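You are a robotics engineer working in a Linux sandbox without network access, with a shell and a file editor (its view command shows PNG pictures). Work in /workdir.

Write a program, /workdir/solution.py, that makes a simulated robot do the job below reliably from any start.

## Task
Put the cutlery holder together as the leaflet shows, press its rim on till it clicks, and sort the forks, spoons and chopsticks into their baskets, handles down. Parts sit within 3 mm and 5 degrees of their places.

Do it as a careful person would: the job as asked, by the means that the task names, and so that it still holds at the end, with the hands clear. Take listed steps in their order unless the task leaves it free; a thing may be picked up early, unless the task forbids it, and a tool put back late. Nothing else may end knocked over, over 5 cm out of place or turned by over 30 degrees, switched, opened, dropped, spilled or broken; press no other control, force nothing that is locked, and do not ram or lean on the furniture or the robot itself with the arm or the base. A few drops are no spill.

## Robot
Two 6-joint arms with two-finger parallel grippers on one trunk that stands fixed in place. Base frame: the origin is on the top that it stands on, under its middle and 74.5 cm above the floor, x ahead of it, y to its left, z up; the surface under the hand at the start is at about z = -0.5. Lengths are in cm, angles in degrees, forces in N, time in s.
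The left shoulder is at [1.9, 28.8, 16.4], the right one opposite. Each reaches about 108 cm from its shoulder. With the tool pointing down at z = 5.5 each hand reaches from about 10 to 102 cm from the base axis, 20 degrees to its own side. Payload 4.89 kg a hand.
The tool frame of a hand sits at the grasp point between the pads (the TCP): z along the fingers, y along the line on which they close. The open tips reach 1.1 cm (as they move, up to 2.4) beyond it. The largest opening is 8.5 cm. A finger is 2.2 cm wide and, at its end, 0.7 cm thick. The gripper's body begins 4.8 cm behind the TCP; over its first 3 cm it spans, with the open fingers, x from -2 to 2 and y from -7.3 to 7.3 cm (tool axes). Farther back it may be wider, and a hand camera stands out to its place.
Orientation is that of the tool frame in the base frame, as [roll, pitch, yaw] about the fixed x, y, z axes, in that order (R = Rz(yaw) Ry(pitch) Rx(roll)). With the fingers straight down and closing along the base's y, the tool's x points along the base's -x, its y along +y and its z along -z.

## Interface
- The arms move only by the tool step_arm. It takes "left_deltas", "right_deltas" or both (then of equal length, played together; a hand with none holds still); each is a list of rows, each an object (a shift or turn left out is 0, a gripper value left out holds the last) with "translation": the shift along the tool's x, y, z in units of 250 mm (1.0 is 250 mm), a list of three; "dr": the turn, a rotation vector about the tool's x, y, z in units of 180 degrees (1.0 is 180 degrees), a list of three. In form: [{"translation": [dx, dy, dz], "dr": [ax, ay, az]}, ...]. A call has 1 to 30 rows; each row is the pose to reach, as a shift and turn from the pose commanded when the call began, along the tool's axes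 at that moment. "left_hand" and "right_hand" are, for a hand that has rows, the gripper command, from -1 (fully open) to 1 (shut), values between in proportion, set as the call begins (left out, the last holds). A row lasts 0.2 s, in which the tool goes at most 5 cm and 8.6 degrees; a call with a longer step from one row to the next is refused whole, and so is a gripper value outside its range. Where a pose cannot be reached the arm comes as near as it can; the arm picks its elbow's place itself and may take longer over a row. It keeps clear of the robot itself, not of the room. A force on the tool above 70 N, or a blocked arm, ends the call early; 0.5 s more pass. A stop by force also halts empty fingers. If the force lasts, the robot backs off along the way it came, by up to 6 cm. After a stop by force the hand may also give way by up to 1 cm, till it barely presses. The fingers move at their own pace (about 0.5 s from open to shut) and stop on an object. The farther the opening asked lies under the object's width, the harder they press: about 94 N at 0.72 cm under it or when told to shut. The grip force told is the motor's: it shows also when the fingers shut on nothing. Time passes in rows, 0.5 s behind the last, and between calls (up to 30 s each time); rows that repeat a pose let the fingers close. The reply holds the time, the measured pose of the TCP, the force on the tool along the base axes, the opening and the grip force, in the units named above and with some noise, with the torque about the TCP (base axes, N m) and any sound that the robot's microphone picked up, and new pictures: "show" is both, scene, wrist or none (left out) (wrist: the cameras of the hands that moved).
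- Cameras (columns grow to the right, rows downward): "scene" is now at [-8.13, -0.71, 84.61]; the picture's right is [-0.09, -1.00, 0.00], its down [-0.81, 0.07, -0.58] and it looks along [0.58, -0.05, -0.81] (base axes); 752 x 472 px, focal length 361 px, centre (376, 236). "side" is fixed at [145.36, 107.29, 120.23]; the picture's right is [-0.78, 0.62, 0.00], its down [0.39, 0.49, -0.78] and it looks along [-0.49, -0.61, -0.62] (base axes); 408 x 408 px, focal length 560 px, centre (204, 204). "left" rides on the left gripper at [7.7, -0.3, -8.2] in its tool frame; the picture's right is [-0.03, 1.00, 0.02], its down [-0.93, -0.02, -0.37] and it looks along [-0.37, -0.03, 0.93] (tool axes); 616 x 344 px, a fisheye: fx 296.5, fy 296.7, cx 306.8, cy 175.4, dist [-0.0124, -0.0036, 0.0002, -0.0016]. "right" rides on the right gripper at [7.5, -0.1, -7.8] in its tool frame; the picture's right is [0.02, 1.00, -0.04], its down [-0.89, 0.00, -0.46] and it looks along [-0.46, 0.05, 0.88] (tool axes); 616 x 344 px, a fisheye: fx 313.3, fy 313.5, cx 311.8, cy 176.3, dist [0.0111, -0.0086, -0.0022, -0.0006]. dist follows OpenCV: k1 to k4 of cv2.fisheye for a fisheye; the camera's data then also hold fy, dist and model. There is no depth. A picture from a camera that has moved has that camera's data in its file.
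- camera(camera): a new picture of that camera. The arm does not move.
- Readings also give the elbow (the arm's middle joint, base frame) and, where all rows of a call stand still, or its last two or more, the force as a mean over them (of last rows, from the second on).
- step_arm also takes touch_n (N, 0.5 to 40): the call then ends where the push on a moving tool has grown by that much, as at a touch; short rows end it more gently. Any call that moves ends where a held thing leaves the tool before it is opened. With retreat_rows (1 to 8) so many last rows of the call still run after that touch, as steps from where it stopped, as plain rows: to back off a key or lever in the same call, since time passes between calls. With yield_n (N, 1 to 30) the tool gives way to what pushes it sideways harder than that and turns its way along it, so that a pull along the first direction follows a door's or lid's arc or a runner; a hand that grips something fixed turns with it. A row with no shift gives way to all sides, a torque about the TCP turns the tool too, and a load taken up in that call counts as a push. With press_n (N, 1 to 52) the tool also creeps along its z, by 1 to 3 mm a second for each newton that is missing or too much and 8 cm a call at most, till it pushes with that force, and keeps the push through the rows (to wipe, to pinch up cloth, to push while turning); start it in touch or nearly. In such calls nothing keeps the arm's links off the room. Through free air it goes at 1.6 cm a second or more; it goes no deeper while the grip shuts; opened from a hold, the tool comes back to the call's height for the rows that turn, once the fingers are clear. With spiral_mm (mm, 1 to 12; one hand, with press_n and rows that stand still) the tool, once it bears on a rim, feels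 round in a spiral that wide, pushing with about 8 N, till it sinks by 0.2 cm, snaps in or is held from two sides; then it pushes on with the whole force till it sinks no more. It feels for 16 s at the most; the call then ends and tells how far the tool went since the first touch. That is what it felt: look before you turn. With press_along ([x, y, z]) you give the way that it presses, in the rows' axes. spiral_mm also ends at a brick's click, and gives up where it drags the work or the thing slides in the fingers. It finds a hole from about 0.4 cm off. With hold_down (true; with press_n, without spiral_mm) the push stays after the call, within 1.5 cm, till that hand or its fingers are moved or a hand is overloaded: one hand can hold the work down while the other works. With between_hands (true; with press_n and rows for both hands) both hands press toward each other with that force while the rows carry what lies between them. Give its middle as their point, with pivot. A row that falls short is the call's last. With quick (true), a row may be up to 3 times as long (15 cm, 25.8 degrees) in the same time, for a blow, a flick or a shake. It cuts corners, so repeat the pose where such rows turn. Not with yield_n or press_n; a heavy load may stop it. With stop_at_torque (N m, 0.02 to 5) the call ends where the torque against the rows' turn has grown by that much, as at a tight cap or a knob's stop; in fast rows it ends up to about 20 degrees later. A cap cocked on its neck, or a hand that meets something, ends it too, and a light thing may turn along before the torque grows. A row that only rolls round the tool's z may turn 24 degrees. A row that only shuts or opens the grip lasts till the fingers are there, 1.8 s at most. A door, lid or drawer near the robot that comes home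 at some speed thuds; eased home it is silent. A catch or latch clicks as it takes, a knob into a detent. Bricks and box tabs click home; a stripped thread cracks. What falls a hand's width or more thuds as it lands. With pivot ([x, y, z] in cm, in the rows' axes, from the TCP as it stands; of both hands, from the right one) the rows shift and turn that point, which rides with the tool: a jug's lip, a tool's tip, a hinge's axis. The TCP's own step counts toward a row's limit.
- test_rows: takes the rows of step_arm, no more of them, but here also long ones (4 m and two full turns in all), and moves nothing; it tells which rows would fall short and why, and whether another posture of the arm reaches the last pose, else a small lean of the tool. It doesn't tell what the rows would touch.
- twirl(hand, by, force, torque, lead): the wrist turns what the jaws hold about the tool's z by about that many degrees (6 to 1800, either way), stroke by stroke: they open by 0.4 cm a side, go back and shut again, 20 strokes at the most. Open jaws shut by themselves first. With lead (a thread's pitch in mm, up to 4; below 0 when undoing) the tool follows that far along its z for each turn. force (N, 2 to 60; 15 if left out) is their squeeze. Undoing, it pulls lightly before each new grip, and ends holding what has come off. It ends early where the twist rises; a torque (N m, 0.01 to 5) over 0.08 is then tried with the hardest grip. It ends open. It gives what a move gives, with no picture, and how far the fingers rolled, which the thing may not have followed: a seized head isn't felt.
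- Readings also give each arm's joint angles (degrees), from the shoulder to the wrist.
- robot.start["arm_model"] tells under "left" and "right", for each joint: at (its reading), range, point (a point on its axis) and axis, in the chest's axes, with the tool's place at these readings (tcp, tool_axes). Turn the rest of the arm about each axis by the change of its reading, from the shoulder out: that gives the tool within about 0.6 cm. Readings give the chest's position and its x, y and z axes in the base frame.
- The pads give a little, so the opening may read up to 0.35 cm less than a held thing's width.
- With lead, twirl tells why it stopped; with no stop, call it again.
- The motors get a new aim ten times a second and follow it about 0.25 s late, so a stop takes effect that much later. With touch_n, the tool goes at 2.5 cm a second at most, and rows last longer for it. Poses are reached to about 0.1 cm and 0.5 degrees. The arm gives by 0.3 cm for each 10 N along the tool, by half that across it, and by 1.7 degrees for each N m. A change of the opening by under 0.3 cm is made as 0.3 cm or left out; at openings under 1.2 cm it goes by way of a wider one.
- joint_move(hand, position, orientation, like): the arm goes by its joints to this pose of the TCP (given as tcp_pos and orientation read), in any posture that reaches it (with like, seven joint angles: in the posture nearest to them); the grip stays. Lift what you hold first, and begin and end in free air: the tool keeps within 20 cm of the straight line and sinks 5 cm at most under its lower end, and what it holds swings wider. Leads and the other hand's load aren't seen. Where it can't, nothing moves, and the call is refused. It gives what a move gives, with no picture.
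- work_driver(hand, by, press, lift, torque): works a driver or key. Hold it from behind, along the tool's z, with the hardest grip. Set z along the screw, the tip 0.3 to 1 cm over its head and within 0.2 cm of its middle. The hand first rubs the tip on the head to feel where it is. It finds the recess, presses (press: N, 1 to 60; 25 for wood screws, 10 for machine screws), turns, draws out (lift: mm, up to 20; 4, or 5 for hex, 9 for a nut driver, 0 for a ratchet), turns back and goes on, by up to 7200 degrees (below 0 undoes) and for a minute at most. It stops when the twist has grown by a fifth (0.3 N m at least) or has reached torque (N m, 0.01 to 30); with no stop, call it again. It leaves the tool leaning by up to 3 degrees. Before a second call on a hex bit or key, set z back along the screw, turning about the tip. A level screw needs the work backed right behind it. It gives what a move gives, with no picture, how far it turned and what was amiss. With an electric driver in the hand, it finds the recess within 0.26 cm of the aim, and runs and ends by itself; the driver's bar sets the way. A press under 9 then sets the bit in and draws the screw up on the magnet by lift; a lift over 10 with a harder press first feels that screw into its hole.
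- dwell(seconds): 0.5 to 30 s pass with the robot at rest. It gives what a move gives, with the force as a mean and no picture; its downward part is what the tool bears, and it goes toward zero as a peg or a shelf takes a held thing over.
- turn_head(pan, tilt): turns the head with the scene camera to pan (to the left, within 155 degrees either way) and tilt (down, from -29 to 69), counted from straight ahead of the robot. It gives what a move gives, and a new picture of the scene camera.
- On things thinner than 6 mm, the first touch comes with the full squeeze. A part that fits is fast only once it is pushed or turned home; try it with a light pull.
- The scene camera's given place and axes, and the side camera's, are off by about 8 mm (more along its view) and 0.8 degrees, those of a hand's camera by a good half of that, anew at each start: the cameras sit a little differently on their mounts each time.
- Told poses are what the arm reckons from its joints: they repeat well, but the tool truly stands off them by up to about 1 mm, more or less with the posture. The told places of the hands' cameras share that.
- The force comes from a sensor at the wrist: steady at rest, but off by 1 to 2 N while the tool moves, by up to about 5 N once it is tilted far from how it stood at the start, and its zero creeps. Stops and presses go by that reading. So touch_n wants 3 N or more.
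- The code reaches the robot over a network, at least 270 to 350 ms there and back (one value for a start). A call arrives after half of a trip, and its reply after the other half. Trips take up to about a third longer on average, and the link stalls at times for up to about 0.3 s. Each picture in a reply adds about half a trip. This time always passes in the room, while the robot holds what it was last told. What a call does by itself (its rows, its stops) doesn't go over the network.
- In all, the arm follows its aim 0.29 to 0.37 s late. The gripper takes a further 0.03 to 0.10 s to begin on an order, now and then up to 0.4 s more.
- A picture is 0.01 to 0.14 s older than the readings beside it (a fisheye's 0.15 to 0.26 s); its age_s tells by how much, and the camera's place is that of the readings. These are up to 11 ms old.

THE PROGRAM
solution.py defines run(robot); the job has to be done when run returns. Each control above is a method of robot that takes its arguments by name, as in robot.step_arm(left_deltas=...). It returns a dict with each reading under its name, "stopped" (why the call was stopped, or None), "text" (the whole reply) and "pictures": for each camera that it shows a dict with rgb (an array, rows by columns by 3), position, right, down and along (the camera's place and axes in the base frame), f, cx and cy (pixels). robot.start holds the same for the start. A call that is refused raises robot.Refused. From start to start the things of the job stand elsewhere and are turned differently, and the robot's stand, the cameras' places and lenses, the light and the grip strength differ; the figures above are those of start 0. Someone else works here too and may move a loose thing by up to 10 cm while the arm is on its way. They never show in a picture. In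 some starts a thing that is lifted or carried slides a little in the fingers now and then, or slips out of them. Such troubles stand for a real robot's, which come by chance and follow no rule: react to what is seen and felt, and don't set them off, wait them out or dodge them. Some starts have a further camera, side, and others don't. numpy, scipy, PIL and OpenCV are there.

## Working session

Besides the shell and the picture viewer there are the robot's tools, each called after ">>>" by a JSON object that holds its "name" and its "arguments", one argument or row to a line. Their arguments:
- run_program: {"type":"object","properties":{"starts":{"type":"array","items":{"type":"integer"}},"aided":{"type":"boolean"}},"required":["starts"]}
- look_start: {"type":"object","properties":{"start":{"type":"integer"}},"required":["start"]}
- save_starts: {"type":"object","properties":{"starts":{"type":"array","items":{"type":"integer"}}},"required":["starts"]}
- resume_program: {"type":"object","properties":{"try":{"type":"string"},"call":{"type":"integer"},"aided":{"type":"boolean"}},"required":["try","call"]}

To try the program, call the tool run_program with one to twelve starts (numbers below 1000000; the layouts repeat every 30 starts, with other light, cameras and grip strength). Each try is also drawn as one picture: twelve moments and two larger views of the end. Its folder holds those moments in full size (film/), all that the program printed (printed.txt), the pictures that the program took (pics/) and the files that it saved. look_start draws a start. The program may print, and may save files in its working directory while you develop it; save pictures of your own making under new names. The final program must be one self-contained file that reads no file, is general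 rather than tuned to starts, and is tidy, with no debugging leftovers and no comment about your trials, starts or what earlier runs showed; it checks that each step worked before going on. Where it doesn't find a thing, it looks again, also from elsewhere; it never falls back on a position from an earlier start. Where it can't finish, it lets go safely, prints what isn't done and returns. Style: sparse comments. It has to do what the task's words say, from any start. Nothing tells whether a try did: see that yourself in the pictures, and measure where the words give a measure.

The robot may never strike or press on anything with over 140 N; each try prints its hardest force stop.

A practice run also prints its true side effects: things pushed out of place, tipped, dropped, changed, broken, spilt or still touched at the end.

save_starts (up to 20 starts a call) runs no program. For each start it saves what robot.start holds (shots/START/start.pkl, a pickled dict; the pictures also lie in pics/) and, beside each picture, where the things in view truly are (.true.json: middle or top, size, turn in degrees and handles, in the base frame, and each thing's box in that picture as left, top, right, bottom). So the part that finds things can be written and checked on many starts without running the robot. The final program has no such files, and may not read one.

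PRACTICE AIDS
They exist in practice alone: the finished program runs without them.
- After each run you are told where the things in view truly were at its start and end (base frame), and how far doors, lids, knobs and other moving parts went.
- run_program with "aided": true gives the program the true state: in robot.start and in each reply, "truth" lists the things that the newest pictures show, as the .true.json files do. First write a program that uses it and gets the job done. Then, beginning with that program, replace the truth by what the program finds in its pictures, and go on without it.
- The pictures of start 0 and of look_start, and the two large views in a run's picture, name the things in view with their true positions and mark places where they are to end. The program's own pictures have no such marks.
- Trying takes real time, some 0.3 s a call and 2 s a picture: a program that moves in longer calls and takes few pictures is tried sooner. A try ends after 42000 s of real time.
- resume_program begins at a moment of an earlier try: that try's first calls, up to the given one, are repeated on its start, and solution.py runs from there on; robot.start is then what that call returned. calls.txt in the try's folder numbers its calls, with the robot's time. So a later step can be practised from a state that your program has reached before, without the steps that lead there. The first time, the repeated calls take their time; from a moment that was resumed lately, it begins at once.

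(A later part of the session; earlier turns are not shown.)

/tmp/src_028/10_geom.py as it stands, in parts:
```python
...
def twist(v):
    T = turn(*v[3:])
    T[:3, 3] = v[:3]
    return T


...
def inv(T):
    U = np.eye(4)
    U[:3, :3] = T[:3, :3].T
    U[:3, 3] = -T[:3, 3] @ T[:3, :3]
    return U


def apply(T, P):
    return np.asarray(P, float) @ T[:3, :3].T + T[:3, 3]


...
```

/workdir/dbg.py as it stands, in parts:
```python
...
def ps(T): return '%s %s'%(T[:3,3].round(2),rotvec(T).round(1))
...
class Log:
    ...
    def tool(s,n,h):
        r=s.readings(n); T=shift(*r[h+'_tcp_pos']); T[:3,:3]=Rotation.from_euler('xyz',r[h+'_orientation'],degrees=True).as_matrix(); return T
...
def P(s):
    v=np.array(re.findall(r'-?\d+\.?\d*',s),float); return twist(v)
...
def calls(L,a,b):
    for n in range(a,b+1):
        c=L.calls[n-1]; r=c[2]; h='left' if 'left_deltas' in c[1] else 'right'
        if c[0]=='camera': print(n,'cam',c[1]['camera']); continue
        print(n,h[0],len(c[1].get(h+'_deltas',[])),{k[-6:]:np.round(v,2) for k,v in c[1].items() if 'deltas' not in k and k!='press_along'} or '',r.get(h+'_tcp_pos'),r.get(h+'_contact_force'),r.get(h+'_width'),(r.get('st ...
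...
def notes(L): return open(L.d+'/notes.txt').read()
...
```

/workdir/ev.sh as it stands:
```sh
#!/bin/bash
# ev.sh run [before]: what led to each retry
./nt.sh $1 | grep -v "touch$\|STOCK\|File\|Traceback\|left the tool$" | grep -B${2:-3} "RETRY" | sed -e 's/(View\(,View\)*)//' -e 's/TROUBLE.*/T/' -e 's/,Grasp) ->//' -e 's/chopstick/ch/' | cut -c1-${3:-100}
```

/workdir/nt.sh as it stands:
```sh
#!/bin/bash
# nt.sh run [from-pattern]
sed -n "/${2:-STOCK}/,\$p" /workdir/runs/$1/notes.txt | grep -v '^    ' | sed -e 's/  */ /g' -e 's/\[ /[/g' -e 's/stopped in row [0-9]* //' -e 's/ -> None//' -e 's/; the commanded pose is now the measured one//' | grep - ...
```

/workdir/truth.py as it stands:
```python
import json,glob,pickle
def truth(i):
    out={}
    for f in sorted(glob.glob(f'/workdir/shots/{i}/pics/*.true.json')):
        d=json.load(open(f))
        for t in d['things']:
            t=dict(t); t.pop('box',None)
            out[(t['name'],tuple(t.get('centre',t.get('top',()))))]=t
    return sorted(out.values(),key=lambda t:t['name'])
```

```bash
cd /workdir && cat src/40_arm.py
```

```text
# ---------------------------------------------------------------- arms

class Trouble(Exception):
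    """A step did not work."""


DOWN = turn(y=180)
WIDEST = 8.5
TUCKS = (0, -8, -16, -24, -32)
UPPER_ARM, FOREARM, WRIST_OFFSET, WRIST_LINK, HAND = 42.5, 39.2, 13.4, 10.0, 24.21
GIRTHS = np.repeat([5.5, 4.5, 5.5, 3.5], [3, 13, 3, 10])


def pointing(position, yaw, tilt=0.0):
    return flat(*position, yaw) @ turn(y=-tilt) @ DOWN


def tip_reach(width):
    """How far the finger tips lie beyond the TCP at this opening."""
    return np.sqrt(5.7 ** 2 - (width / 2 - 0.55) ** 2) - 3.27


def finger_boxes(width):
    tip = tip_reach(width)
    finger = [Box((-1.3, width / 2 - 0.1, tip - 4), (1.3, width / 2 + 1.5, tip + 0.2)),
              Box((-2.1, 0, -9), (2.1, max(6.5, width / 2 + 3.3), tip - 6)),
              Box((-2.1, width / 2, tip - 6), (2.1, width / 2 + 3.6, tip - 3.6))]
    return finger + [box.at(turn(z=180)) for box in finger]


def hand_spheres(width):
    y, tip = width / 2, tip_reach(width)
    finger = [(x, y + 0.35, tip - z, 0.35) for x in (-0.78, 0, 0.78) for z in (0.33, 1.0)]
    finger += [(x, y + 0.65, tip - z, 0.65) for x in (-0.5, 0.5) for z in (1.35, 2.3, 3.2)]
    finger += [(x, y + 0.9, tip - 4.7, 1.0) for x in (-1, 1)]
    finger += [(0, y + 2.2, tip - 4.6, 1.3), (0, 0.65 * y + 4.0, tip / 2 - 5.7, 1.5), (0, 0.3 * y + 5.4, -7.3 - 0.3 * y, 1.7),
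               (0, 0.3 * y + 1.4, -5.2, 2.2), (0, 2.8, -8, 2.6)]
    body = [(0, 0, z, 4.6) for z in (-12.5, -16, -20, -24, -27)] + [(8.1, 0, -10.1, 2.7), (5.2, 0, -11.6, 1.5), (-4, 0, -10, 3)]
    return np.vstack([finger, np.array(finger) * [1, -1, 1, 1], body])


def came_off(reply):
    return "left the tool" in (reply["stopped"] or "")


class Linkage:
    """The arm's geometry. Its angles are heading, lean, elbow, wrist pitch, wrist side angle and roll."""

    def __init__(self, base):
        self.base, self.inward = np.array(base, float), -np.sign(base[1])

    @staticmethod
    def plane(heading):
        c, s = np.cos(heading), np.sin(heading)
        return np.stack([c, s, 0 * c], -1), np.stack([-s, c, 0 * c], -1)

    def angles(self, poses):
        x, z = poses[:, :3, 0], poses[:, :3, 2]
        wrist = poses[:, :3, 3] - HAND * z - self.base
        with np.errstate(invalid="ignore"):
            heading = np.arctan2(wrist[:, 1], wrist[:, 0])
            heading -= self.inward * np.arcsin(WRIST_OFFSET / np.hypot(wrist[:, 0], wrist[:, 1]))
            ahead, left = self.plane(heading)
            link = unit(np.cross(z, left))
            root = wrist - WRIST_LINK * link
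            out, up = (root * ahead).sum(-1), root[:, 2]
            elbow = np.arccos((out ** 2 + up ** 2 - UPPER_ARM ** 2 - FOREARM ** 2) / (2 * UPPER_ARM * FOREARM))
        lean = np.arctan2(out, up) - np.arctan2(FOREARM * np.sin(elbow), UPPER_ARM + FOREARM * np.cos(elbow))
        pitch = np.arctan2(link[:, 2], (link * ahead).sum(-1))
        roll = np.arctan2((x * np.cross(link, z)).sum(-1), -(x * link).sum(-1))
        return np.degrees([heading, lean, elbow, pitch, np.arcsin((z * left).sum(-1).clip(-1, 1)), roll]).T

    @staticmethod
    def allows(angles, spare=0):
        heading, lean, elbow, pitch, side, roll = angles.T
        turns = np.array([heading, lean - 10, elbow - 87, lean + elbow + pitch - 103, side, roll]).T
        return (abs(turns) < np.subtract([120, 75, 69, 160, 70, 173], spare)).all(-1)

    def joints(self, angles):
        """Elbow, forearm's end, wrist's root, and the tool's pose."""
        heading, lean, bend, pitch, side, roll = np.radians(angles).T[:, :, None]
        ahead, left = self.plane(heading[:, 0])
        up = np.array([0.0, 0.0, 1.0])
        elbow = self.base + UPPER_ARM * (np.sin(lean) * ahead + np.cos(lean) * up)
        end = elbow + FOREARM * (np.sin(lean + bend) * ahead + np.cos(lean + bend) * up)
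        root = end + self.inward * WRIST_OFFSET * left
        link = np.cos(pitch) * ahead + np.sin(pitch) * up
        z = np.cos(side) * np.cross(left, link) + np.sin(side) * left
        x = np.sin(roll) * np.cross(link, z) - np.cos(roll) * link
        poses = np.tile(np.eye(4), (len(angles), 1, 1))
        poses[:, :3] = np.stack([x, np.cross(z, x), z, root + WRIST_LINK * link + HAND * z], -1)
        return elbow, end, root, poses

    def spheres(self, angles, carried):
        """Centres and radii that cover the links; `carried` are spheres in the tool's frame."""
        elbow, end, root, poses = self.joints(angles)
        inward = (root - end) / WRIST_OFFSET
        wrist = poses[:, :3, 3] - HAND * poses[:, :3, 2]
        links = [(self.base + 4 * inward, self.base + 15.5 * inward, 3, 7.0),
                 (self.base + 13.8 * inward, elbow + 13.8 * inward, 13, 6.0), (elbow + 2 * inward, elbow + 15 * inward, 3, 7.0),
                 (elbow, end, 10, 7.0), ((self.base + elbow) / 2 + 13 * inward, elbow + 9 * inward, 7, 6.0),
                 (end - 1.5 * inward, root, 5, 5.2), (1.2 * root - 0.2 * wrist, wrist, 4, 5.2)]
        held = np.einsum("nij,sj->nsi", poses[:, :3, :3], carried[:, :3]) + poses[:, None, :3, 3]
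        centres = np.concatenate([np.linspace(a, b, n, axis=1) for a, b, n, _ in links] + [held], 1)
        return centres, np.concatenate([np.full(n, r) for _, _, n, r in links] + [carried[:, 3]])

    def sweep(self, a, b):
        """Poses on the way from one set of angles to another."""
        return self.joints(np.linspace(a, b, int(np.linalg.norm((b - a) * [0.7, 0.7, 0.5, 0.3, 0.3, 0.25])) + 2))[3]


class Arm:
    def __init__(self, cell, name):
        self.cell, self.name = cell, name
        start = cell.robot.start
        self.linkage = Linkage(np.add(start["chest position"], start["arm_model"][name]["point"][0]))
        self.lens = inv(self.pose) @ View(start["pictures"][name]).told
        self.mount = np.eye(4)
        self.rest, self.outward_limit = self.pose, 0
        self.load = self.hold = self.held_width = self.source = None

    def reading(self, key):
        return np.array(self.cell.readings[f"{self.name}_{key}"], float)

    @property
    def pose(self):
        T = shift(*self.reading("tcp_pos"))
        T[:3, :3] = Rotation.from_euler("xyz", self.reading("orientation"), degrees=True).as_matrix()
        return T

    @property
    def width(self):
        return float(self.reading("width"))

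    @property
    def other(self):
        return next(arm for arm in self.cell.arms if arm is not self)

    def outfit(self):
        """Spheres round the hand and its load."""
        points = apply(self.hold, self.load.shape.points()) if self.load else np.zeros((0, 3))
        return np.vstack([hand_spheres(self.width), np.c_[points, np.zeros(len(points))]])

    def clearance(self, poses, outfit=None, ignore=(), partner=None):
        """For each pose and obstacle the room between them; `partner` is a pose to assume for the other arm."""
        angles = self.linkage.angles(np.asarray(poses))
        outfit = self.outfit() if outfit is None else outfit
        centres, radii = self.linkage.spheres(np.nan_to_num(angles), outfit)
        gaps = Boxes(self.cell.obstacles(ignore)).distances(centres) - radii
        links, hand, load = radii > 5, (radii < 5) & (radii > 0), radii == 0
        room = np.concatenate([gaps[..., part].min(-1) for part in (links, hand, load) if part.any()])
        own = np.linalg.norm(centres[:, :len(GIRTHS), None] - centres[:, None, -len(outfit):], axis=-1)
        own -= GIRTHS[:, None] + np.where(outfit[:, 3] > 0, outfit[:, 3], 2.0)
        partner = self.other.pose if partner is None else partner
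        points, sizes = self.other.linkage.spheres(self.other.linkage.angles(partner[None]), self.other.outfit())
        apart = (cdist(centres.reshape(-1, 3), points[0]) - sizes).min(1).reshape(len(angles), -1) - radii
        return np.where(self.linkage.allows(angles), [*room, own.min((1, 2)), apart.min(1) - 1.5], -99.0).T

    def room(self, ways, width, ignore=()):
        """The least room along each of these rows of poses, with the other arm at rest unless it holds something."""
        ways = np.asarray(ways)
        room = np.full(len(ways), -99.0)
        angles = self.linkage.angles(ways.reshape(-1, 4, 4))
        ok = self.linkage.allows(angles, 3) & (-self.linkage.inward * angles[:, 0] < self.outward_limit)
        ok = ok.reshape(len(ways), -1).all(1)
        if ok.any():
            each = self.clearance(ways[ok].reshape(-1, 4, 4), hand_spheres(width), ignore, None if self.other.load else self.other.rest)
            room[ok] = each.reshape(ok.sum(), -1).min(1)
        return room

    def elbow_room(self, boxes, poses):
        """For each pose, the room between these boxes and the shoulder or a long link."""
        centres = self.linkage.spheres(np.nan_to_num(self.linkage.angles(poses)), np.zeros((0, 4)))[0]
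        return (Boxes(boxes).distances(centres[:, :len(GIRTHS)]) - GIRTHS).min((0, 2))

    def size_up(self, obstacles):
        """Finds how far the arm can swing outward between the leaflet and the camera's post, and where it rests."""
        headings = np.arange(-21, 90, 3)
        angles = np.array([(-self.linkage.inward * heading, lean, 45, 0, 0, 0) for lean in TUCKS for heading in headings])
        centres, radii = self.linkage.spheres(angles, hand_spheres(0))
        room = (Boxes(obstacles).distances(centres) - radii).min((0, 2)).reshape(len(TUCKS), -1)
        self.outward_limit = headings[np.cumprod(room[:, 1:] > 0.3, axis=1).sum(1).max()] + 1
        comfort = room.clip(max=1.5) - abs(headings) / 20 - abs(np.add(TUCKS, 16))[:, None] / 40
        self.rest = self.linkage.joints(angles)[3][comfort.argmax()]

    def effort(self, poses, start=None):
        angles = self.linkage.angles(np.array([self.pose if start is None else start, *poses]))
        effort = np.linalg.norm((angles[1:] - angles[0]) * [2, 2, 1.5, 1, 1, 0.7], axis=1)
        return np.where(self.linkage.allows(angles[1:]), effort, np.inf)

    def route(self, goal, margin):
        """A way to the goal that keeps clear of everything known, or None."""
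        ends = np.array([self.pose, goal])
        outfit = self.outfit()
        room = self.clearance(ends, outfit)
        if room[1].min() < -0.5:
            return None
        needed = np.minimum(np.where(room > -99, room, margin).min(0) - 0.2, margin)

        def free(a, b):
            if not self.linkage.allows(b[None])[0]:
                return False
            path = self.linkage.sweep(a, b)
            return all((self.clearance(part, outfit) >= needed).all() for part in (path[:0:-6], path[1:]))

        stops = next((stops for stops in self.plain_ways(ends) if all(map(free, stops, stops[1:]))), None)
        stops = stops or self.grow_way(*self.linkage.angles(ends), free)
        return np.concatenate(list(map(self.linkage.sweep, stops, stops[1:]))) if stops else None

    def plain_ways(self, ends):
        """Rows of joint angles: direct, over the top, or with the arm drawn in."""
        first, last = self.linkage.angles(ends)
        yield [first, last]
        for lift in (3, 8, 14, 22):
            raised = ends.copy()
            raised[:, 2, 3] = ends[:, 2, 3].max() + lift
            up, down = self.linkage.angles(raised)
            yield from ([first, *via, last] for via in ([up], [down], [up, down]))
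        for lean in TUCKS:
            for forearm in (105, 85):
                tucked = np.array([first, last])
                tucked[:, 1:3] = lean, forearm - lean
                yield from ([first, *via, last] for via in (tucked, [up, *tucked, down]))

    def grow_way(self, first, last, free):
        """Branches out at random from both ends till two branches meet, then cuts the corners."""
        random, trees = self.cell.random, [[[first]], [[last]]]
        for k in range(300):
            near, far = trees[k % 2], trees[1 - k % 2]
            branch = near[random.integers(len(near))]
            stride = random.uniform(0.1, 1) * random.normal([0, -8, 0, 0, 0, 0], [15, 12, 12, 25, 20, 35])
            stop = branch[-1] + random.random() ** 2 * (far[0][0] - branch[-1]) + stride
            if free(branch[-1], stop):
                near.append(branch + [stop])
                match = min(far, key=lambda other: np.linalg.norm(other[-1] - stop))
                if free(stop, match[-1]):
                    stops = (near[-1] + match[::-1])[::-1 if k % 2 else 1]
                    for i in range(len(stops) - 2, 0, -1):
                        if free(stops[i - 1], stops[i + 1]):
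                            del stops[i]
                    return stops
        return None

    def step(self, poses, width=None, **options):
        back = inv(self.pose)
        options[f"{self.name}_deltas"] = [{"translation": (D[:3, 3] / 25).tolist(), "dr": (rotvec(D) / 180).tolist()}
                                          for D in back @ np.asarray(poses)]
        if width is not None:
            options[f"{self.name}_hand"] = float(np.clip(1 - 2 * width / WIDEST, -1, 1))
        reply = self.cell.call("step_arm", **options)
        if self.load and (self.width < self.held_width - 0.25 or came_off(reply)):
            note('LOST', self.load.name, self.width, ps(self.pose))
            lost, self.load = self.load, None
            self.cell.things.remove(lost)
            raise Trouble(f"the {lost.name} slipped out of the fingers")
        if self.load and abs(self.width - self.held_width) > 0.05:
            self.held_width = self.width
            raise Trouble(f"the {self.load.name} slid in the fingers")
        return reply

    def follow(self, path, pace=4.2, **options):
        """Runs along a path at `pace` cm a row, easing in and out. False if something stopped it."""
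        lengths = [max(d / pace, a / min(7.5, 1.5 + 1.5 * pace)) + 1e-6 for d, a in map(gap, path, path[1:])]
        times = np.r_[0, np.cumsum(lengths)]
        k = np.arange(int(times[-1]) + 3)
        speeds = np.minimum(1, np.minimum(k + 1, k[::-1] + 1) / 3)
        places = np.interp(np.cumsum(speeds) / speeds.sum() * times[-1], times, np.arange(len(path)))
        rows = [blend(path[int(p)], path[min(int(p) + 1, len(path) - 1)], p % 1) for p in places]
        for part in np.array_split(np.array(rows), (len(rows) + 22) // 23):
            reply = self.step(part, **options)
            if came_off(reply):
                reached = np.argmin([sum(gap(self.pose, row)) for row in part])
                reply = self.step([*part[reached:], part[-1]], **options)
            if reply["stopped"]:
                return False
            distance, angle = gap(self.pose, part[-1])
            if distance > 0.7 or angle > 1.0:
                if distance > 3 or angle > 6:
                    raise Trouble(f"the {self.name} arm fell short")
                self.cell.call("dwell", seconds=0.5)
                self.step([part[-1]] * 2)
        return True

    def glide(self, goal, pace=2.0):
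        if not self.follow(line(self.pose, goal), pace):
            raise Trouble(f"the {self.name} hand met something")

    def feel(self, goal, force=5.0, pace=0.5):
        """Moves straight toward the goal till it touches something. True if it did."""
        self.cell.call("dwell", seconds=0.5)
        return not self.follow(line(self.pose, goal), pace, touch_n=force)

    def go(self, goal):
        for margin, pace in ((2.0, 4.2), (0.2, 2.0)):
            path = self.route(goal, margin)
            if path is not None:
                if not self.follow(path, pace):
                    raise Trouble(f"the {self.name} arm met something")
                return True
        return False

    def park(self):
        return gap(self.pose, self.rest)[0] < 1 or self.go(self.rest)

    def reach(self, goal):
        """Goes to the goal if there is a free way. The other arm makes room first."""
        if not self.other.load:
            self.other.park()
        return self.go(goal)

    def rise(self, height, pace=2.5):
        self.glide(shift(z=height) @ self.pose, pace)

    def lift(self):
        """Lifts the load, slantwise where it would brush the shoulder."""
        raised = shift(z=4) @ self.pose
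        room = self.elbow_room([box.at(raised @ self.hold) for box in self.load.shape.boxes], raised[None])
        ahead, _ = self.linkage.plane(np.radians(self.linkage.angles(raised[None])[0, 0]))
        self.glide(shift(*2 * (4 - room).clip(0, 2) * ahead) @ raised, 2.5)

    def press(self, force, rows=5, **options):
        """Pushes straight down."""
        return self.step([self.pose] * rows, press_n=force, press_along=(-self.pose[2, :3]).tolist(), **options)

    def travel(self, goal):
        if not self.reach(goal):
            raise Trouble(f"the {self.name} arm has no free way")

    def grip(self, width):
        if abs(self.width - width) > 0.15:
            self.step([self.pose] * 3, width)
        return self.width

    def picture(self):
        blinds = [box.at(arm.pose) for arm in self.cell.arms for box in finger_boxes(arm.width)]
        return View(self.cell.call("camera", camera=self.name)["pictures"][self.name], self.mount, blinds + self.cell.screens)

    def aim(self, eye, target, roll):
        """The tool's pose that puts the target in the middle of a picture taken from the eye."""
        along = unit(np.subtract(target, eye))
        down = unit(np.cross(along, turn(z=roll)[:3, 1]) + 1e-6)
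        camera = shift(*eye)
        camera[:3, :3] = Rotation.from_matrix(np.array([np.cross(down, along), down, along]).T).as_matrix()
        return camera @ inv(self.lens)

    def look(self, target, offsets, rolls=range(-180, 180, 30), near=None):
        """A picture of the target from the first of these offsets that can be reached, or None."""
        for offset in offsets:
            poses = np.array([self.aim(np.add(target, offset), target, roll) for roll in rolls])
            poses = poses[self.room(poses[:, None], self.width) > 0.5]
            for pose in poses[np.argsort(self.effort(poses, near) + 150 * poses[:, 2, 2])[:2]]:
                if self.reach(pose):
                    return self.picture()
        return None
```

```bash
cd /workdir && grep -H "LOST" runs/02[01348]_*/notes.txt | sed -e 's/  */ /g' -e 's,runs/,,' -e 's,/notes.txt,,' | cut -c1-140
```

```text
020_start121:#237 LOST chopstick 0.0 [53.14 -8.81 24.84][170.9 3.7 -54.2]
020_start121:#454 LOST spoon 0.0 [59.38 -1.45 6.97][117.7 123.6 -12.6]
020_start121:#638 LOST fork 0.0 [56.04 5.72 6.5 ][ 129.6 -124.3 0.5]
020_start121:#681 LOST fork 0.0 [59.41 6.66 10.77][ -51.9 -156.4 51.9]
020_start124:#113 LOST blue basket 0.0 [ 27.31 -44.84 15.23][ 45.8 153.4 -7.8]
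020_start124:#256 LOST chopstick 0.0 [ 52.97 -11.03 24.48][170.3 9.6 -54.1]
021_start133:#226 LOST chopstick 0.0 [ 52.96 -18.21 7.78][ -57.3 -126.3 -52.2]
021_start136:#307 LOST chopstick 0.0 [58.86 -5.67 7.16][-110.3 115.4 25.2]
021_start137:#493 LOST spoon 0.0 [59.29 1.7 5.92][ 58.5 169.9 -0.2]
021_start138:#495 LOST fork 0.0 [68.38 17.94 9.6 ][ -75.3 -152.1 51.7]
021_start141:#114 LOST blue basket 0.0 [35.43 29.78 15.58][-111.3 141.2 0.5]
021_start141:#329 LOST chopstick 0.0 [45.64 34.89 15.51][-130.5 114.7 12.4]
021_start142:#137 LOST red basket 0.0 [ 34.4 -44.57 20.82][-106.4 -138.4 -11.2]
021_start143:#111 LOST blue basket 0.0 [ 41.45 -18.96 27.06][-19.2 178.4 0.3]
021_start143:#165 LOST red basket 0.0 [39.84 30.75 26.23][-121.7 132.3 0.1]
023_start161:#70 LOST sleeve 0.0 [62.81 7.42 11.88][-122.3 -131.6 -0.2]
023_start161:#100 LOST sleeve 1.39 [55.72 6.07 12.55][ 3.8 179.9 -0.2]
023_start165:#481 LOST spoon 0.0 [53.21 7.7 22.51][167.3 0.1 -43.1]
023_start165:#583 LOST fork 0.0 [51.1 14.75 19.43][-150. -56. 81.8]
023_start165:#643 LOST fork 0.0 [ 54.99 -12.5 7.12][-44.4 163.6 4.2]
023_start168:#411 LOST spoon 0.0 [66.17 15.83 23.53][ -69.2 -148.4 51.9]
023_start168:#443 LOST spoon 0.0 [68.58 19.87 23.83][ 68.4 -125.3 42.3]
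023_start168:#486 LOST spoon 0.0 [50.74 20.2 12.18][ 15.7 -127.1 2.4]
024_start169:#92 LOST green basket 0.0 [ 29.15 -16.86 15.53][ 123.1 -131.1 -1. ]
024_start169:#326 LOST chopstick 0.0 [50.93 -3.94 10.29][-123.8 130.4 0.5]
024_start176:#116 LOST blue basket 0.0 [ 38.73 -43.94 15.63][ -62.5 -168.6 0.2]
024_start176:#374 LOST chopstick 0.0 [ 41.54 -13.09 10.39][-96.9 -89.9 -52.5]
024_start189:#119 LOST blue basket 0.0 [32.21 27.83 15.05][101.3 148.8 0.3]
024_start189:#489 LOST spoon 0.0 [54.81 0.75 5.83][ 86.8 145.3 -9.6]
028_start182:#582 LOST fork 0.0 [51.41 42.8 17.8 ][-105.9 111.9 30.1]
028_start182:#641 LOST fork 0.0 [ 34.57 -29.75 38.27][ 79.3 -111.1 -17.9]
028_start182:#718 LOST fork 0.0 [60.46 7.64 8.06][ 73.1 146.3 -51.1]
028_start183:#135 LOST blue basket 0.0 [ 40.82 -11.26 26.98][ -84.9 -158.6 -0.1]
028_start183:#522 LOST spoon 0.0 [60.26 10.4 7.36][135.2 91. -30.6]
028_start183:#583 LOST fork 0.0 [58.15 51.45 9.89][ 95.5 136.3 -50.9]
028_start188:#117 LOST blue basket 6.24 [40.17 43.89 11.68][-99.7 110.2 33.3]
028_start188:#329 LOST chopstick 0.0 [ 45.52 -18.96 27.09][113.2 124. -51.2]
028_start188:#438 LOST chopstick 0.0 [58.87 -4.85 6.31][ -69.8 -107. -37.9]
028_start190:#273 LOST chopstick 0.0 [ 47.42 -18.18 27.86][ -85.7 -143.2 49.5]
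028_start206:#521 LOST spoon 0.0 [66.3 1.97 23.5 ][ -8.9 -156.4 57.9]
```

```bash
cd /workdir && cat dbg.py; ls runs/028_start206; ls runs/028_start206/film | head -20
```

```text
import glob,pickle,json,time,os,sys
for f in sorted(glob.glob('/workdir/src/*.py')): exec(compile(open(f).read(),f,'exec'))
np.set_printoptions(suppress=True,precision=2,linewidth=170)
def loadpic(f):
    d=json.load(open(f[:-4]+'.json')); d['rgb']=cv2.imread(f)[:,:,::-1].copy(); return d
def draw(view,items,sc=2,reach=3,gamma=0.7,crop=None):
    im=cv2.resize((255*(view.rgb.clip(0,255)/255)**gamma).astype(np.uint8)[:,:,::-1],None,fx=sc,fy=sc,interpolation=cv2.INTER_CUBIC)
    P=lambda uv:tuple(np.round(((uv+.5)*sc-.5)*16).astype(int)); al=[]
    for shape,T in items:
        f=shape.match(view,T,reach)
        for p,uv,s in zip(view.project(apply(T,f[0])),f[2],f[3]):
            cv2.circle(im,P(p),20,(0,255,255),-1,cv2.LINE_AA,4); al.append(p)
            if s>0: cv2.line(im,P(p),P(uv),(255,0,255),1,cv2.LINE_AA,4)
    if crop:
        c=(np.min(al,0)+np.max(al,0))/2*sc if al else np.array(im.shape[1::-1])/2
        im=cv2.getRectSubPix(im,crop,tuple(map(float,np.round(c)-.5)))
    return im
def sheet(ims,cols,out='/workdir/v/a.png'):
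    ims=list(ims)
    h=max(i.shape[0] for i in ims);w=max(i.shape[1] for i in ims)
    ims=[cv2.copyMakeBorder(np.ascontiguousarray(i),0,h-i.shape[0],0,w-i.shape[1],0) for i in ims]
    while len(ims)%cols: ims.append(np.zeros_like(ims[0]))
    cv2.imwrite(out,np.vstack([np.hstack(ims[i:i+cols]) for i in range(0,len(ims),cols)]))
def ps(T): return '%s %s'%(T[:3,3].round(2),rotvec(T).round(1))
def label(im,t): im=np.ascontiguousarray(im); cv2.putText(im,str(t),(3,13),0,0.45,(0,255,255),1); return im
def loadsurvey(d):
    tray,leaf,out=pickle.load(open(d+'/survey.pkl','rb')); V=[]
    for o in out:
        v=View.__new__(View); v.__dict__=o; v.rgb=v.rgb.astype(np.float32); v.blinds=Boxes([Box(*b) for b in o['blinds']]+[b.at(leaf) for b in LEAFLET.boxes]); V.append(v)
    return tray,leaf,V
SURV=sorted(os.path.dirname(f) for f in glob.glob('/workdir/runs/*/survey.pkl'))
def startof(d): return int(d.rstrip('/').split('start')[-1])
from truth import truth
class Log:
    def __init__(s,d):
        s.d=d=glob.glob('/workdir/runs/'+d)[-1] if not os.path.isdir(d) else d; s.start,s.calls=pickle.load(open(d+'/log.pkl','rb'))
    def readings(s,n):
        r=dict(s.start)
        for c in s.calls[:n]:
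            if isinstance(c[2],dict): r.update(c[2])
        return r
    def tool(s,n,h):
        r=s.readings(n); T=shift(*r[h+'_tcp_pos']); T[:3,:3]=Rotation.from_euler('xyz',r[h+'_orientation'],degrees=True).as_matrix(); return T
    def pic(s,n):
        h,p=next(iter(s.calls[n-1][2]['pictures'].items())); f=sorted(glob.glob('%s/pics/*_%s.png'%(s.d,h)),key=lambda f:int(os.path.basename(f).split('_')[0]))[sum(1 for c in s.calls[:n] if isinstance(c[2],dict) and h in c[2]['pictures'])]; return h,dict(p,rgb=cv2.imread(f)[:,:,::-1].copy())
    def shots(s): return [(n+1,c[1]['camera']) for n,c in enumerate(s.calls) if c[0]=='camera']
    def view(s,n,mount=np.eye(4)):
        r=s.readings(n); return View(s.pic(n)[1],mount,[b.at(s.tool(n,h)) for h in ('left','right') for b in finger_boxes(r[h+'_width'])])
import re
def mounts(L):
    txt=open(L.d+'/notes.txt').read(); return {m[0]:twist(np.array(eval(m[1]))) for m in re.findall(r'MOUNT (\w+) (\[.*?\])',txt)}
def P(s):
    v=np.array(re.findall(r'-?\d+\.?\d*',s),float); return twist(v)
def lview(L,n): return L.view(n,mounts(L)[L.calls[n-1][1]['camera']])
def takes(L):
    txt=open(L.d+'/notes.txt').read(); out=[]
    for n,h,name,p in re.findall(r'#(\d+) +take \((\w+),([a-z ]+)(\[.*?\]\[.*?\]),Grasp\) ->',txt):
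        n=int(n); k=max(j for j in range(n) if L.calls[j][1].get(h+'_hand')==1.0); out.append((n,h,name,P(p),inv(L.tool(k,h))@P(p)))
    return out
def calls(L,a,b):
    for n in range(a,b+1):
        c=L.calls[n-1]; r=c[2]; h='left' if 'left_deltas' in c[1] else 'right'
        if c[0]=='camera': print(n,'cam',c[1]['camera']); continue
        print(n,h[0],len(c[1].get(h+'_deltas',[])),{k[-6:]:np.round(v,2) for k,v in c[1].items() if 'deltas' not in k and k!='press_along'} or '',r.get(h+'_tcp_pos'),r.get(h+'_contact_force'),r.get(h+'_width'),(r.get('stopped') or '')[11:17],r.get('heard',''))
def piece_blinds(L,n,H):
    txt=open(L.d+'/notes.txt').read(); out=[]; K={k.name:k for k in KINDS}
    for m,name,sl in re.findall(r'#(\d+) stands (\w+) \[.*?\]\[.*?\] \[(.*?)\]',txt):
        if int(m)<n:
            k=K[name]; half=(0.3,0.3) if k is CHOPSTICK else (0.5,1.2)
            out.append(Box((-half[0],-half[1],0),(*half,np.ptp(k.shape.spine[:,0])+.4),H@shift(*map(float,sl.split()[:2]),.6)))
    for m,h,name,p,hold in takes(L):
        if m<n and not any(c[1].get(h+'_hand',1)<1 for c in L.calls[m:n]) and L.readings(n)[h+'_width']>.2:
            out+=[b.at(L.tool(n,h)@hold) for b in K[name].shape.boxes]
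    return out
HOLDERS=(('019_start36',flat(43.2,1.6,.17,-5.5)),('019_start31',flat(44.9,-3.2,.37,2.7)),('019_start35',flat(47.55,3.6,.02,3.2)))
def notes(L): return open(L.d+'/notes.txt').read()
def tray0(L): return P(re.findall(r'MOUNT \w+ \[.*?\] \S+ (.*)',notes(L))[-1])
def holder(L): return P(re.findall(r'stands \w+ (\[.*?\]\[.*?\])',notes(L))[-1])
def moves(L):
    lk={h:Linkage(np.add(L.start["chest position"], L.start["arm_model"][h]["point"][0])) for h in ('left','right')}
    for n,c in enumerate(L.calls,1):
        if c[0]=='step_arm' and isinstance(c[2],dict):
            h='left' if 'left_deltas' in c[1] else 'right'; r=c[2]
            T=shift(*r[h+'_tcp_pos']); T[:3,:3]=Rotation.from_euler('xyz',r[h+'_orientation'],degrees=True).as_matrix()
            a=lk[h].angles(T[None]); cs,rad=lk[h].spheres(a,hand_spheres(r[h+'_width'])); yield n,h,T,a[0],cs[0],rad,r
def crop(L,n,p,sc=2.2,size=(620,400)):
    v=lview(L,n); c=v.project(np.array(p,float)); im=cv2.resize((255*(v.rgb/255)**.7).astype(np.uint8)[:,:,::-1],None,fx=sc,fy=sc,interpolation=cv2.INTER_CUBIC)
    return label(cv2.getRectSubPix(im,size,tuple(map(float,c*sc))),'%s #%d'%(L.d[-3:],n))
calls.txt
film
film.png
log.pkl
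notes.txt
pics
printed.txt
solution.py
00_0s.png
01_47s.png
02_93s.png
03_178s.png
04_254s.png
05_405s.png
06_564s.png
07_821s.png
08_964s.png
09_1186s.png
10_1387s.png
11_1640s.png
```

View /workdir/runs/028_start206/film.png

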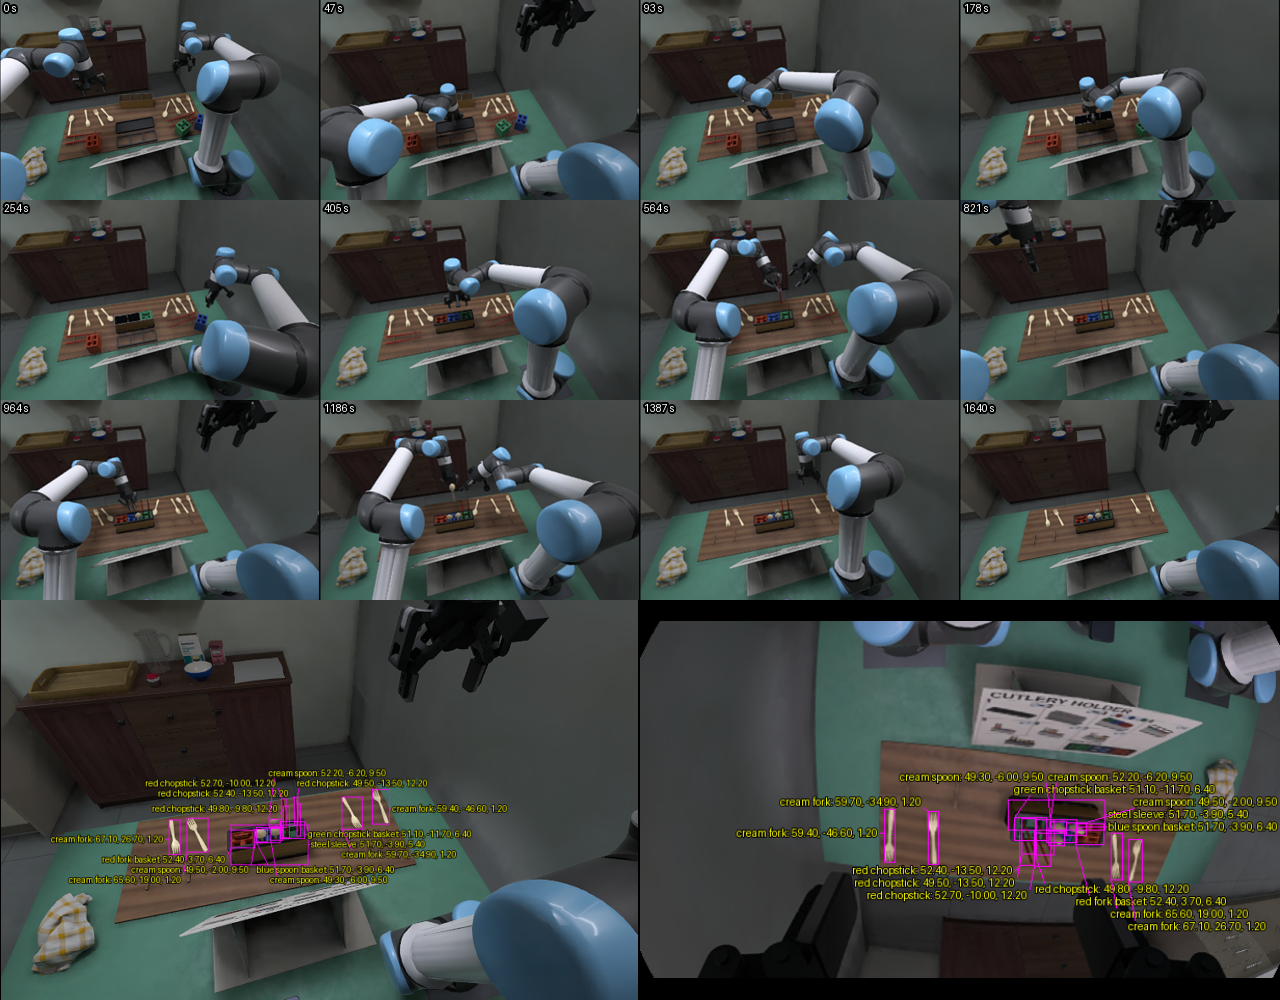

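```bash
cd /workdir && cat > /tmp/a.py <<'E'
from dbg import *
L=Log('028_start206'); calls(L,518,523)
c=L.calls[520]; T=L.tool(520,'left')
for r in c[1]['left_deltas']:
    D=twist(np.r_[np.array(r['translation'])*25,np.array(r['dr'])*180]); print(ps(T@D))
print(c[2]['text'][:600])
E
./py /tmp/a.py
```

```text
518 l 11 {'ouch_n': np.int64(5)} [64.5, 5.22, 2.84] [1.7, 0.8, 0.8] 2.64  
519 l 3 {'t_hand': np.float64(1.0)} [64.5, 5.23, 2.84] [1.8, 0.5, 1.5] 1.0  
520 l 4  [64.45, 5.21, 6.88] [2.2, 1.0, 0.2] 1.0  
521 l 21  [66.3, 1.97, 23.5] [2.3, 0.4, 0.8] 0.0 row 18 thud
522 l 3 {'t_hand': np.float64(-1.0)} [66.29, 1.96, 23.48] [2.4, 0.6, 0.7] 8.53  thud
523 l 16  [59.13, 1.57, 24.41] [2.6, 0.3, 0.3] 8.53  
[64.69  5.2   8.24] [ 89.1 -97.2  47.3]
[65.06  5.17 10.96] [ 89.1 -97.2  47.3]
[65.32  5.16 15.08] [ 89.1 -97.2  47.3]
[65.24  5.16 19.21] [ 89.1 -97.2  47.3]
[64.82  5.19 23.32] [ 89.1 -97.2  47.3]
[64.58  5.07 25.49] [  86.8 -100.6   48.1]
[64.84  4.77 25.28] [  81.1 -107.9   49.9]
[65.08  4.47 25.08] [  74.9 -114.9   51.6]
[65.3   4.18 24.88] [  68.1 -121.6   53. ]
[65.49  3.88 24.7 ] [  60.7 -127.8   54.2]
[65.66  3.6  24.51] [  52.8 -133.6   55.2]
[65.81  3.31 24.34] [  44.3 -138.9   56.1]
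[65.94  3.03 24.17] [  35.4 -143.6   56.8]
[66.05  2.76 24.01] [  26.1 -147.7   57.2]
[66.14  2.49 23.85] [  16.4 -151.2   57.6]
[66.21  2.23 23.71] [   6.3 -153.9   57.7]
[66.26  1.98 23.57] [  -4.1 -155.9   57.8]
[66.29  1.73 23.43] [ -14.7 -157.2   57.7]
[66.3   1.48 23.31] [ -25.4 -157.6   57.4]
[66.29  1.25 23.19] [ -36.3 -157.2   57.1]
[66.27  1.02 23.08] [ -47.2 -156.    56.6]
clock: 1305.1
left_tcp_pos: [66.3, 1.97, 23.5]
left_orientation: [-138.5, -10.0, 169.7]
left_contact_force: [2.3, 0.4, 0.8]
left_moment: [0.04, 0.2, -0.18]
left_width: 0.0
left_grip_force: 32.9
left_joint angles: [9.6, 30.7, 0.0, 73.7, 93.8, 48.6, -0.9]
left_elbow: [27.3, 37.72, 52.92]
right_tcp_pos: [23.4, -28.75, 67.3]
right_orientation: [-180.0, 0.0, -179.7]
right_contact_force: [0.5, 0.6, 0.2]
right_moment: [-0.09, 0.04, 0.02]
right_width: 2.56
right_grip_force: 0.0
right_joint angles: [-0.5, -16.1, 0.0, 45.2, 29.1, 90.0, -0.8]
right_elbow: [-5.8, -41.2, 57.18]
left joints allow a turn abo
```

```bash
cd /workdir && cat > /tmp/a.py <<'E'
from dbg import *
for d in sorted(glob.glob('/workdir/runs/02[01348]_*')):
    txt=open(d+'/notes.txt').read().split('\n')
    try: T=P(re.findall(r'MOUNT \w+ \[.*?\] \S+ (.*)','\n'.join(txt))[-1])
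    except: continue
    prev=None
    for i,l in enumerate(txt):
        if 'STOCK' in l: prev=re.findall(r'(\w+)\((-?\d+),(-?\d+),(-?[\d.]+)\)',l)
        m=re.search(r'#(\d+) LOST (chopstick|spoon|fork) \S+ (.*)',l)
        if m:
            at=P(m[3]); nx=next((x for x in txt[i:] if 'STOCK' in x),'')
            new=[s for s in re.findall(r'(\w+)\((-?\d+),(-?\d+),(-?[\d.]+)\)',nx) if s[0]==m[2][:2] and not any(p[0]==s[0] and abs(int(p[1])-int(s[1]))+abs(int(p[2])-int(s[2]))<3 for p in prev)]
            a=apply(inv(T),at[:3,3]).round(0)
            print(d[-12:],m[1],m[2][:2],'at',a,'->',[apply(inv(T),np.array([float(s[1]),float(s[2]),0]))[:2].round(0) for s in new])
E
./py /tmp/a.py
```

```text
020_start121 237 ch at [ 8. -6. 25.] -> [array([ 13., -12.])]
020_start121 454 sp at [15.  1.  7.] -> [array([14., -0.])]
020_start121 638 fo at [12.  9.  6.] -> [array([15.,  4.])]
020_start121 681 fo at [15.  9. 10.] -> [array([12., 10.])]
020_start124 256 ch at [ 9. -5. 25.] -> [array([ 13., -10.])]
021_start133 226 ch at [ -0. -29.   8.] -> [array([ -2., -30.])]
021_start136 307 ch at [12. -2.  7.] -> [array([12., -1.])]
021_start137 493 sp at [17.  4.  6.] -> []
021_start138 495 fo at [13.  8. 10.] -> [array([11.,  8.])]
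021_start141 329 ch at [ 0. 31. 15.] -> []
023_start165 481 sp at [11.  3. 22.] -> [array([14., 15.])]
023_start165 583 fo at [ 9. 10. 19.] -> [array([7., 3.])]
023_start165 643 fo at [ 12. -17.   7.] -> [array([ 11., -22.])]
023_start168 411 sp at [11.  6. 24.] -> [array([13., 10.])]
023_start168 443 sp at [13. 10. 24.] -> [array([18., 10.])]
023_start168 486 sp at [-4. 10. 12.] -> [array([13., -5.])]
024_start169 326 ch at [  9. -15.  10.] -> [array([  2., -24.])]
024_start176 374 ch at [ -9. -10.  10.] -> [array([-9., -8.])]
024_start189 489 sp at [12.  7.  6.] -> [array([13.,  7.])]
028_start182 582 fo at [10. 45. 17.] -> []
028_start182 641 fo at [-15. -25.  38.] -> [array([-14., -27.])]
028_start182 718 fo at [15.  9.  8.] -> [array([13.,  9.])]
028_start183 522 sp at [13. -7.  7.] -> [array([14., -7.])]
028_start183 583 fo at [16. 34.  9.] -> [array([14., 38.])]
028_start188 329 ch at [  1. -25.  27.] -> [array([  2., -23.])]
028_start188 438 ch at [ 13. -10.   6.] -> [array([12., -8.])]
028_start190 273 ch at [  1. -23.  27.] -> [array([ -4., -27.])]
028_start206 521 sp at [14.  7. 23.] -> []
```

```bash
cd /workdir && for s in 180 181 182 183 184 185 186 187 188 190 200; do echo "== $s: $(grep -c . runs/028_start$s/calls.txt) calls; $(grep retry runs/028_start$s/printed.txt | sed 's/retry: //' | tr '\n' ';')"; done; ./ev.sh 028_start186 14 150
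```

```text
== 180: 668 calls; the sleeve is not where it was;
== 181: 720 calls; the fingers missed the spoon;
== 182: 788 calls; the spoon slid in the fingers;the fork slipped out of the fingers;the fork slipped out of the fingers;the fork slipped out of the fingers;
== 183: 777 calls; the blue basket slipped out of the fingers;the spoon slipped out of the fingers;the fork slipped out of the fingers;
== 184: 732 calls; 
== 185: 676 calls; 
== 186: 801 calls; the sleeve does not go into its place;the fingers missed the spoon;
== 187: 718 calls; the fingers missed the red basket;
== 188: 825 calls; the blue basket slipped out of the fingers;the rim is not where it was;the chopstick slipped out of the fingers;the chopstick slipped out of the fingers;
== 190: 725 calls; the chopstick slipped out of the fingers;
== 200: 702 calls; 
#77 seat [0.02 -0.11 1.06][-0.6 -0. -0.1] [0.2 -0.3 -1.3]
#79 seat [0.03 -0.05 1.01][-0.4 -0. -0.1] [0.2 0.6 -0.8]
#80 TEXT the right tool went since the first touch: [0.13, -0.15, -0.53]
#82 seat [0.26 -0.04 0.34][1.9 -0. 2.4] [-1.8 2.3 -0.1]
#84 load sleeve [-0.01 0.09 -0.06][0.2 -0. 0. ] 0.73 1 0
#88 seat [0.06 0.04 1.41][0.4 -0.3 0.3] [-0.2 0.4 -1.1]
#90 seat [-0. -0. 1.41][0.2 -0. 0. ] [-0.1 0.3 -1.4]
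#91 TEXT the right tool went since the first touch: [-0.03, -0.21, -0.98] / (right hand): it sank and bears again, or is held from two sides
#93 seat [0.05 -0.03 0.34][1.9 -0.1 2.6] [-0.2 -0.1 1.3]
#95 load sleeve [-0.01 0.04 -0.1 ][-0.2 -0. 0. ] 0.72 1 0
#99 seat [0.01 0.06 1.68][0.3 0.1 -0.1] [0.4 0.2 0.7]
#101 seat [0.06 -0.03 1.69][0.1 -0.1 0.1] [0.1 1.2 0.6]
#102 TEXT the right tool went since the first touch: [0.32, 0.1, -0.55]
#104 seat [-0.26 -0.02 1.15][-0.8 4.3 -1.7] [1.7 0.2 -0.3]
#105 RETRY the sleeve does not go into its place
--
#386 confirm (ch[54.4 -7.53 -0.62][-0.1 -0.3 -95.8],) -> True
#389 confirm (ch[54.29 -7.63 -0.4 ][0.3 0. -95.5],) -> True
#395 shut right 0.51
#396 take (right,ch[54.29 -7.63 -0.4 ][0.3 0. -95.5]
#404 load ch [-0.16 0.07 0.01][0.3 0.2 -0. ] 0.63 2 0
#406 glance [0.11 -0.08 0. ][0. 0. 0.3] 0.80
#411 in [-0.02 0.05 0.05] [1.5 -0.5 -0.6] 0.51
#417 holder [0.05 -0.07 0. ][0. 0. 0.1] 0.82
#417 filled 0.82
#417 stands ch [43.18 1.5 0.3 ][0. 0. -5.7] [1.45 -5.92]
#417 PLAN spoon right tilt 25 open 2.6 cost 9.4
#419 confirm (spoon[53.42 -23.28 0.31][-0. -0.7 -8. ],) -> True
#422 confirm (spoon[53.47 -23.23 0.21][0. 0.2 -7.7],) -> True
#426 shut right 0.0
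#428 RETRY the fingers missed the spoon
```

```bash
cd /workdir && ./nt.sh 028_start186 MOUNT | head -52 | cut -c1-170
```

```text
#18 MOUNT right [-0.0283, 0.2208, 0.0032, -0.0788, 0.4738, -0.2353] 0.93 [43.29 1.64 0.31][0. 0. -5.5]
#20 shut right 0.0
#25 TEXT (right hand): touch
#27 touch_tray (right) -> 0.90
#27 MOUNT right [-0.0255, 0.2068, 0.015, -0.0915, 0.4692, -0.2353] 0.93 [43.29 1.64 0.3 ][0. 0. -5.5]
#55 MOUNT left [-0.4414, -0.0092, -0.3548, -0.2498, 0.2819, 0.0099] 0.97 [43.38 1.55 0.3 ][0. 0. -5.5]
#61 STOCK sp(56,29,-0.0) fo(57,25,-0.1) fo(50,-29,-0.1) fo(48,-41,-0.1) ch(46,33,0.2) sp(51,-36,-0.1) sp(57,21,-0.1) gr(34,36,-0.1) ch(42,33,0.1) sl(58,-9,0.0) ch(36,-29,
#61 PLAN sleeve right tilt 0 open 8.5 cost 0.9
#64 confirm (sleeve[58.32 -9.03 0.3 ][0. 0. -2.1],(View)) -> True
#66 confirm (sleeve[58.34 -9.06 0.3 ][0. 0. -2.1],(View,View)) -> True
#70 shut right 6.8
#71 take (right,sleeve[58.34 -9.06 0.3 ][0. 0. -2.1],Grasp) ->
#73 load sleeve [-0.03 0.14 0.32][2.8 -0. 0.1] 0.74 1 0
#77 TEXT (right hand): touch
#77 seat [0.02 -0.11 1.06][-0.6 -0. -0.1] [0.2 -0.3 -1.3]
#79 TEXT (right hand): touch
#79 seat [0.03 -0.05 1.01][-0.4 -0. -0.1] [0.2 0.6 -0.8]
#80 TEXT the right tool went since the first touch: [0.13, -0.15, -0.53]
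#82 TEXT (right hand): touch
#82 seat [0.26 -0.04 0.34][1.9 -0. 2.4] [-1.8 2.3 -0.1]
#84 load sleeve [-0.01 0.09 -0.06][0.2 -0. 0. ] 0.73 1 0
#88 TEXT (right hand): touch
#88 seat [0.06 0.04 1.41][0.4 -0.3 0.3] [-0.2 0.4 -1.1]
#90 TEXT (right hand): touch
#90 seat [-0. -0. 1.41][0.2 -0. 0. ] [-0.1 0.3 -1.4]
#91 TEXT the right tool went since the first touch: [-0.03, -0.21, -0.98] / (right hand): it sank and bears again, or is held from two sides
#93 TEXT (right hand): touch
#93 seat [0.05 -0.03 0.34][1.9 -0.1 2.6] [-0.2 -0.1 1.3]
#95 load sleeve [-0.01 0.04 -0.1 ][-0.2 -0. 0. ] 0.72 1 0
#99 TEXT (right hand): touch
#99 seat [0.01 0.06 1.68][0.3 0.1 -0.1] [0.4 0.2 0.7]
#101 TEXT (right hand): touch
#101 seat [0.06 -0.03 1.69][0.1 -0.1 0.1] [0.1 1.2 0.6]
#102 TEXT the right tool went since the first touch: [0.32, 0.1, -0.55]
#104 TEXT (right hand): touch
#104 seat [-0.26 -0.02 1.15][-0.8 4.3 -1.7] [1.7 0.2 -0.3]
#105 RETRY the sleeve does not go into its place
#111 set_down (right,([58.3 -8.99 7.89][-124.7 129.8 -0.1],[55.39 0.67 7.57][119.4 -131.8 2.9],[55.26 0.13 7.57][-132. -119.6 -3.3],[54.62 -7.29 7.57][119.4 -131.8 2.9],[
#117 holder [0.4 -0.15 0. ][0. 0. -0.2] 0.14
#132 holder [0.24 0. 0. ][0. 0. 0.6] 0.86
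#132 STOCK sp(58,21,-0.1) fo(48,-41,-0.0) sp(51,-36,-0.1) fo(50,-29,0.0) fo(57,25,-0.0) sp(56,29,-0.0) ch(36,-29,0.0) ch(39,-30,0.0) sl(58,-9,0.0) ch(42,33,0.2) fo(59,41,
#132 PLAN sleeve left tilt 0 open 8.5 cost 1.6
#135 confirm (sleeve[58.33 -9.11 0.3 ][0. 0. -2.3],(View)) -> True
#137 confirm (sleeve[58.33 -9.06 0.3 ][0. 0. -2.3],(View,View)) -> True
#141 shut left 6.8
#142 take (left,sleeve[58.33 -9.06 0.3 ][0. 0. -2.3],Grasp) ->
#144 load sleeve [-0. 0.27 -0.05][0.8 0. 0.2] 0.82 1 0
#148 TEXT (left hand): touch
#148 seat [0. -0.06 0.78][-0.4 0.1 -0.1] [0.1 -0.9 -0.7]
#150 TEXT (left hand): touch
#150 seat [0.05 -0.13 0.69][-0.7 -0.1 -0.2] [-0.6 -1.7 -0.1]
#151 TEXT the left tool went since the first touch: [-0.26, -0.04, -0.64] / (left hand): it sank and bears again, or is held from two sides
```

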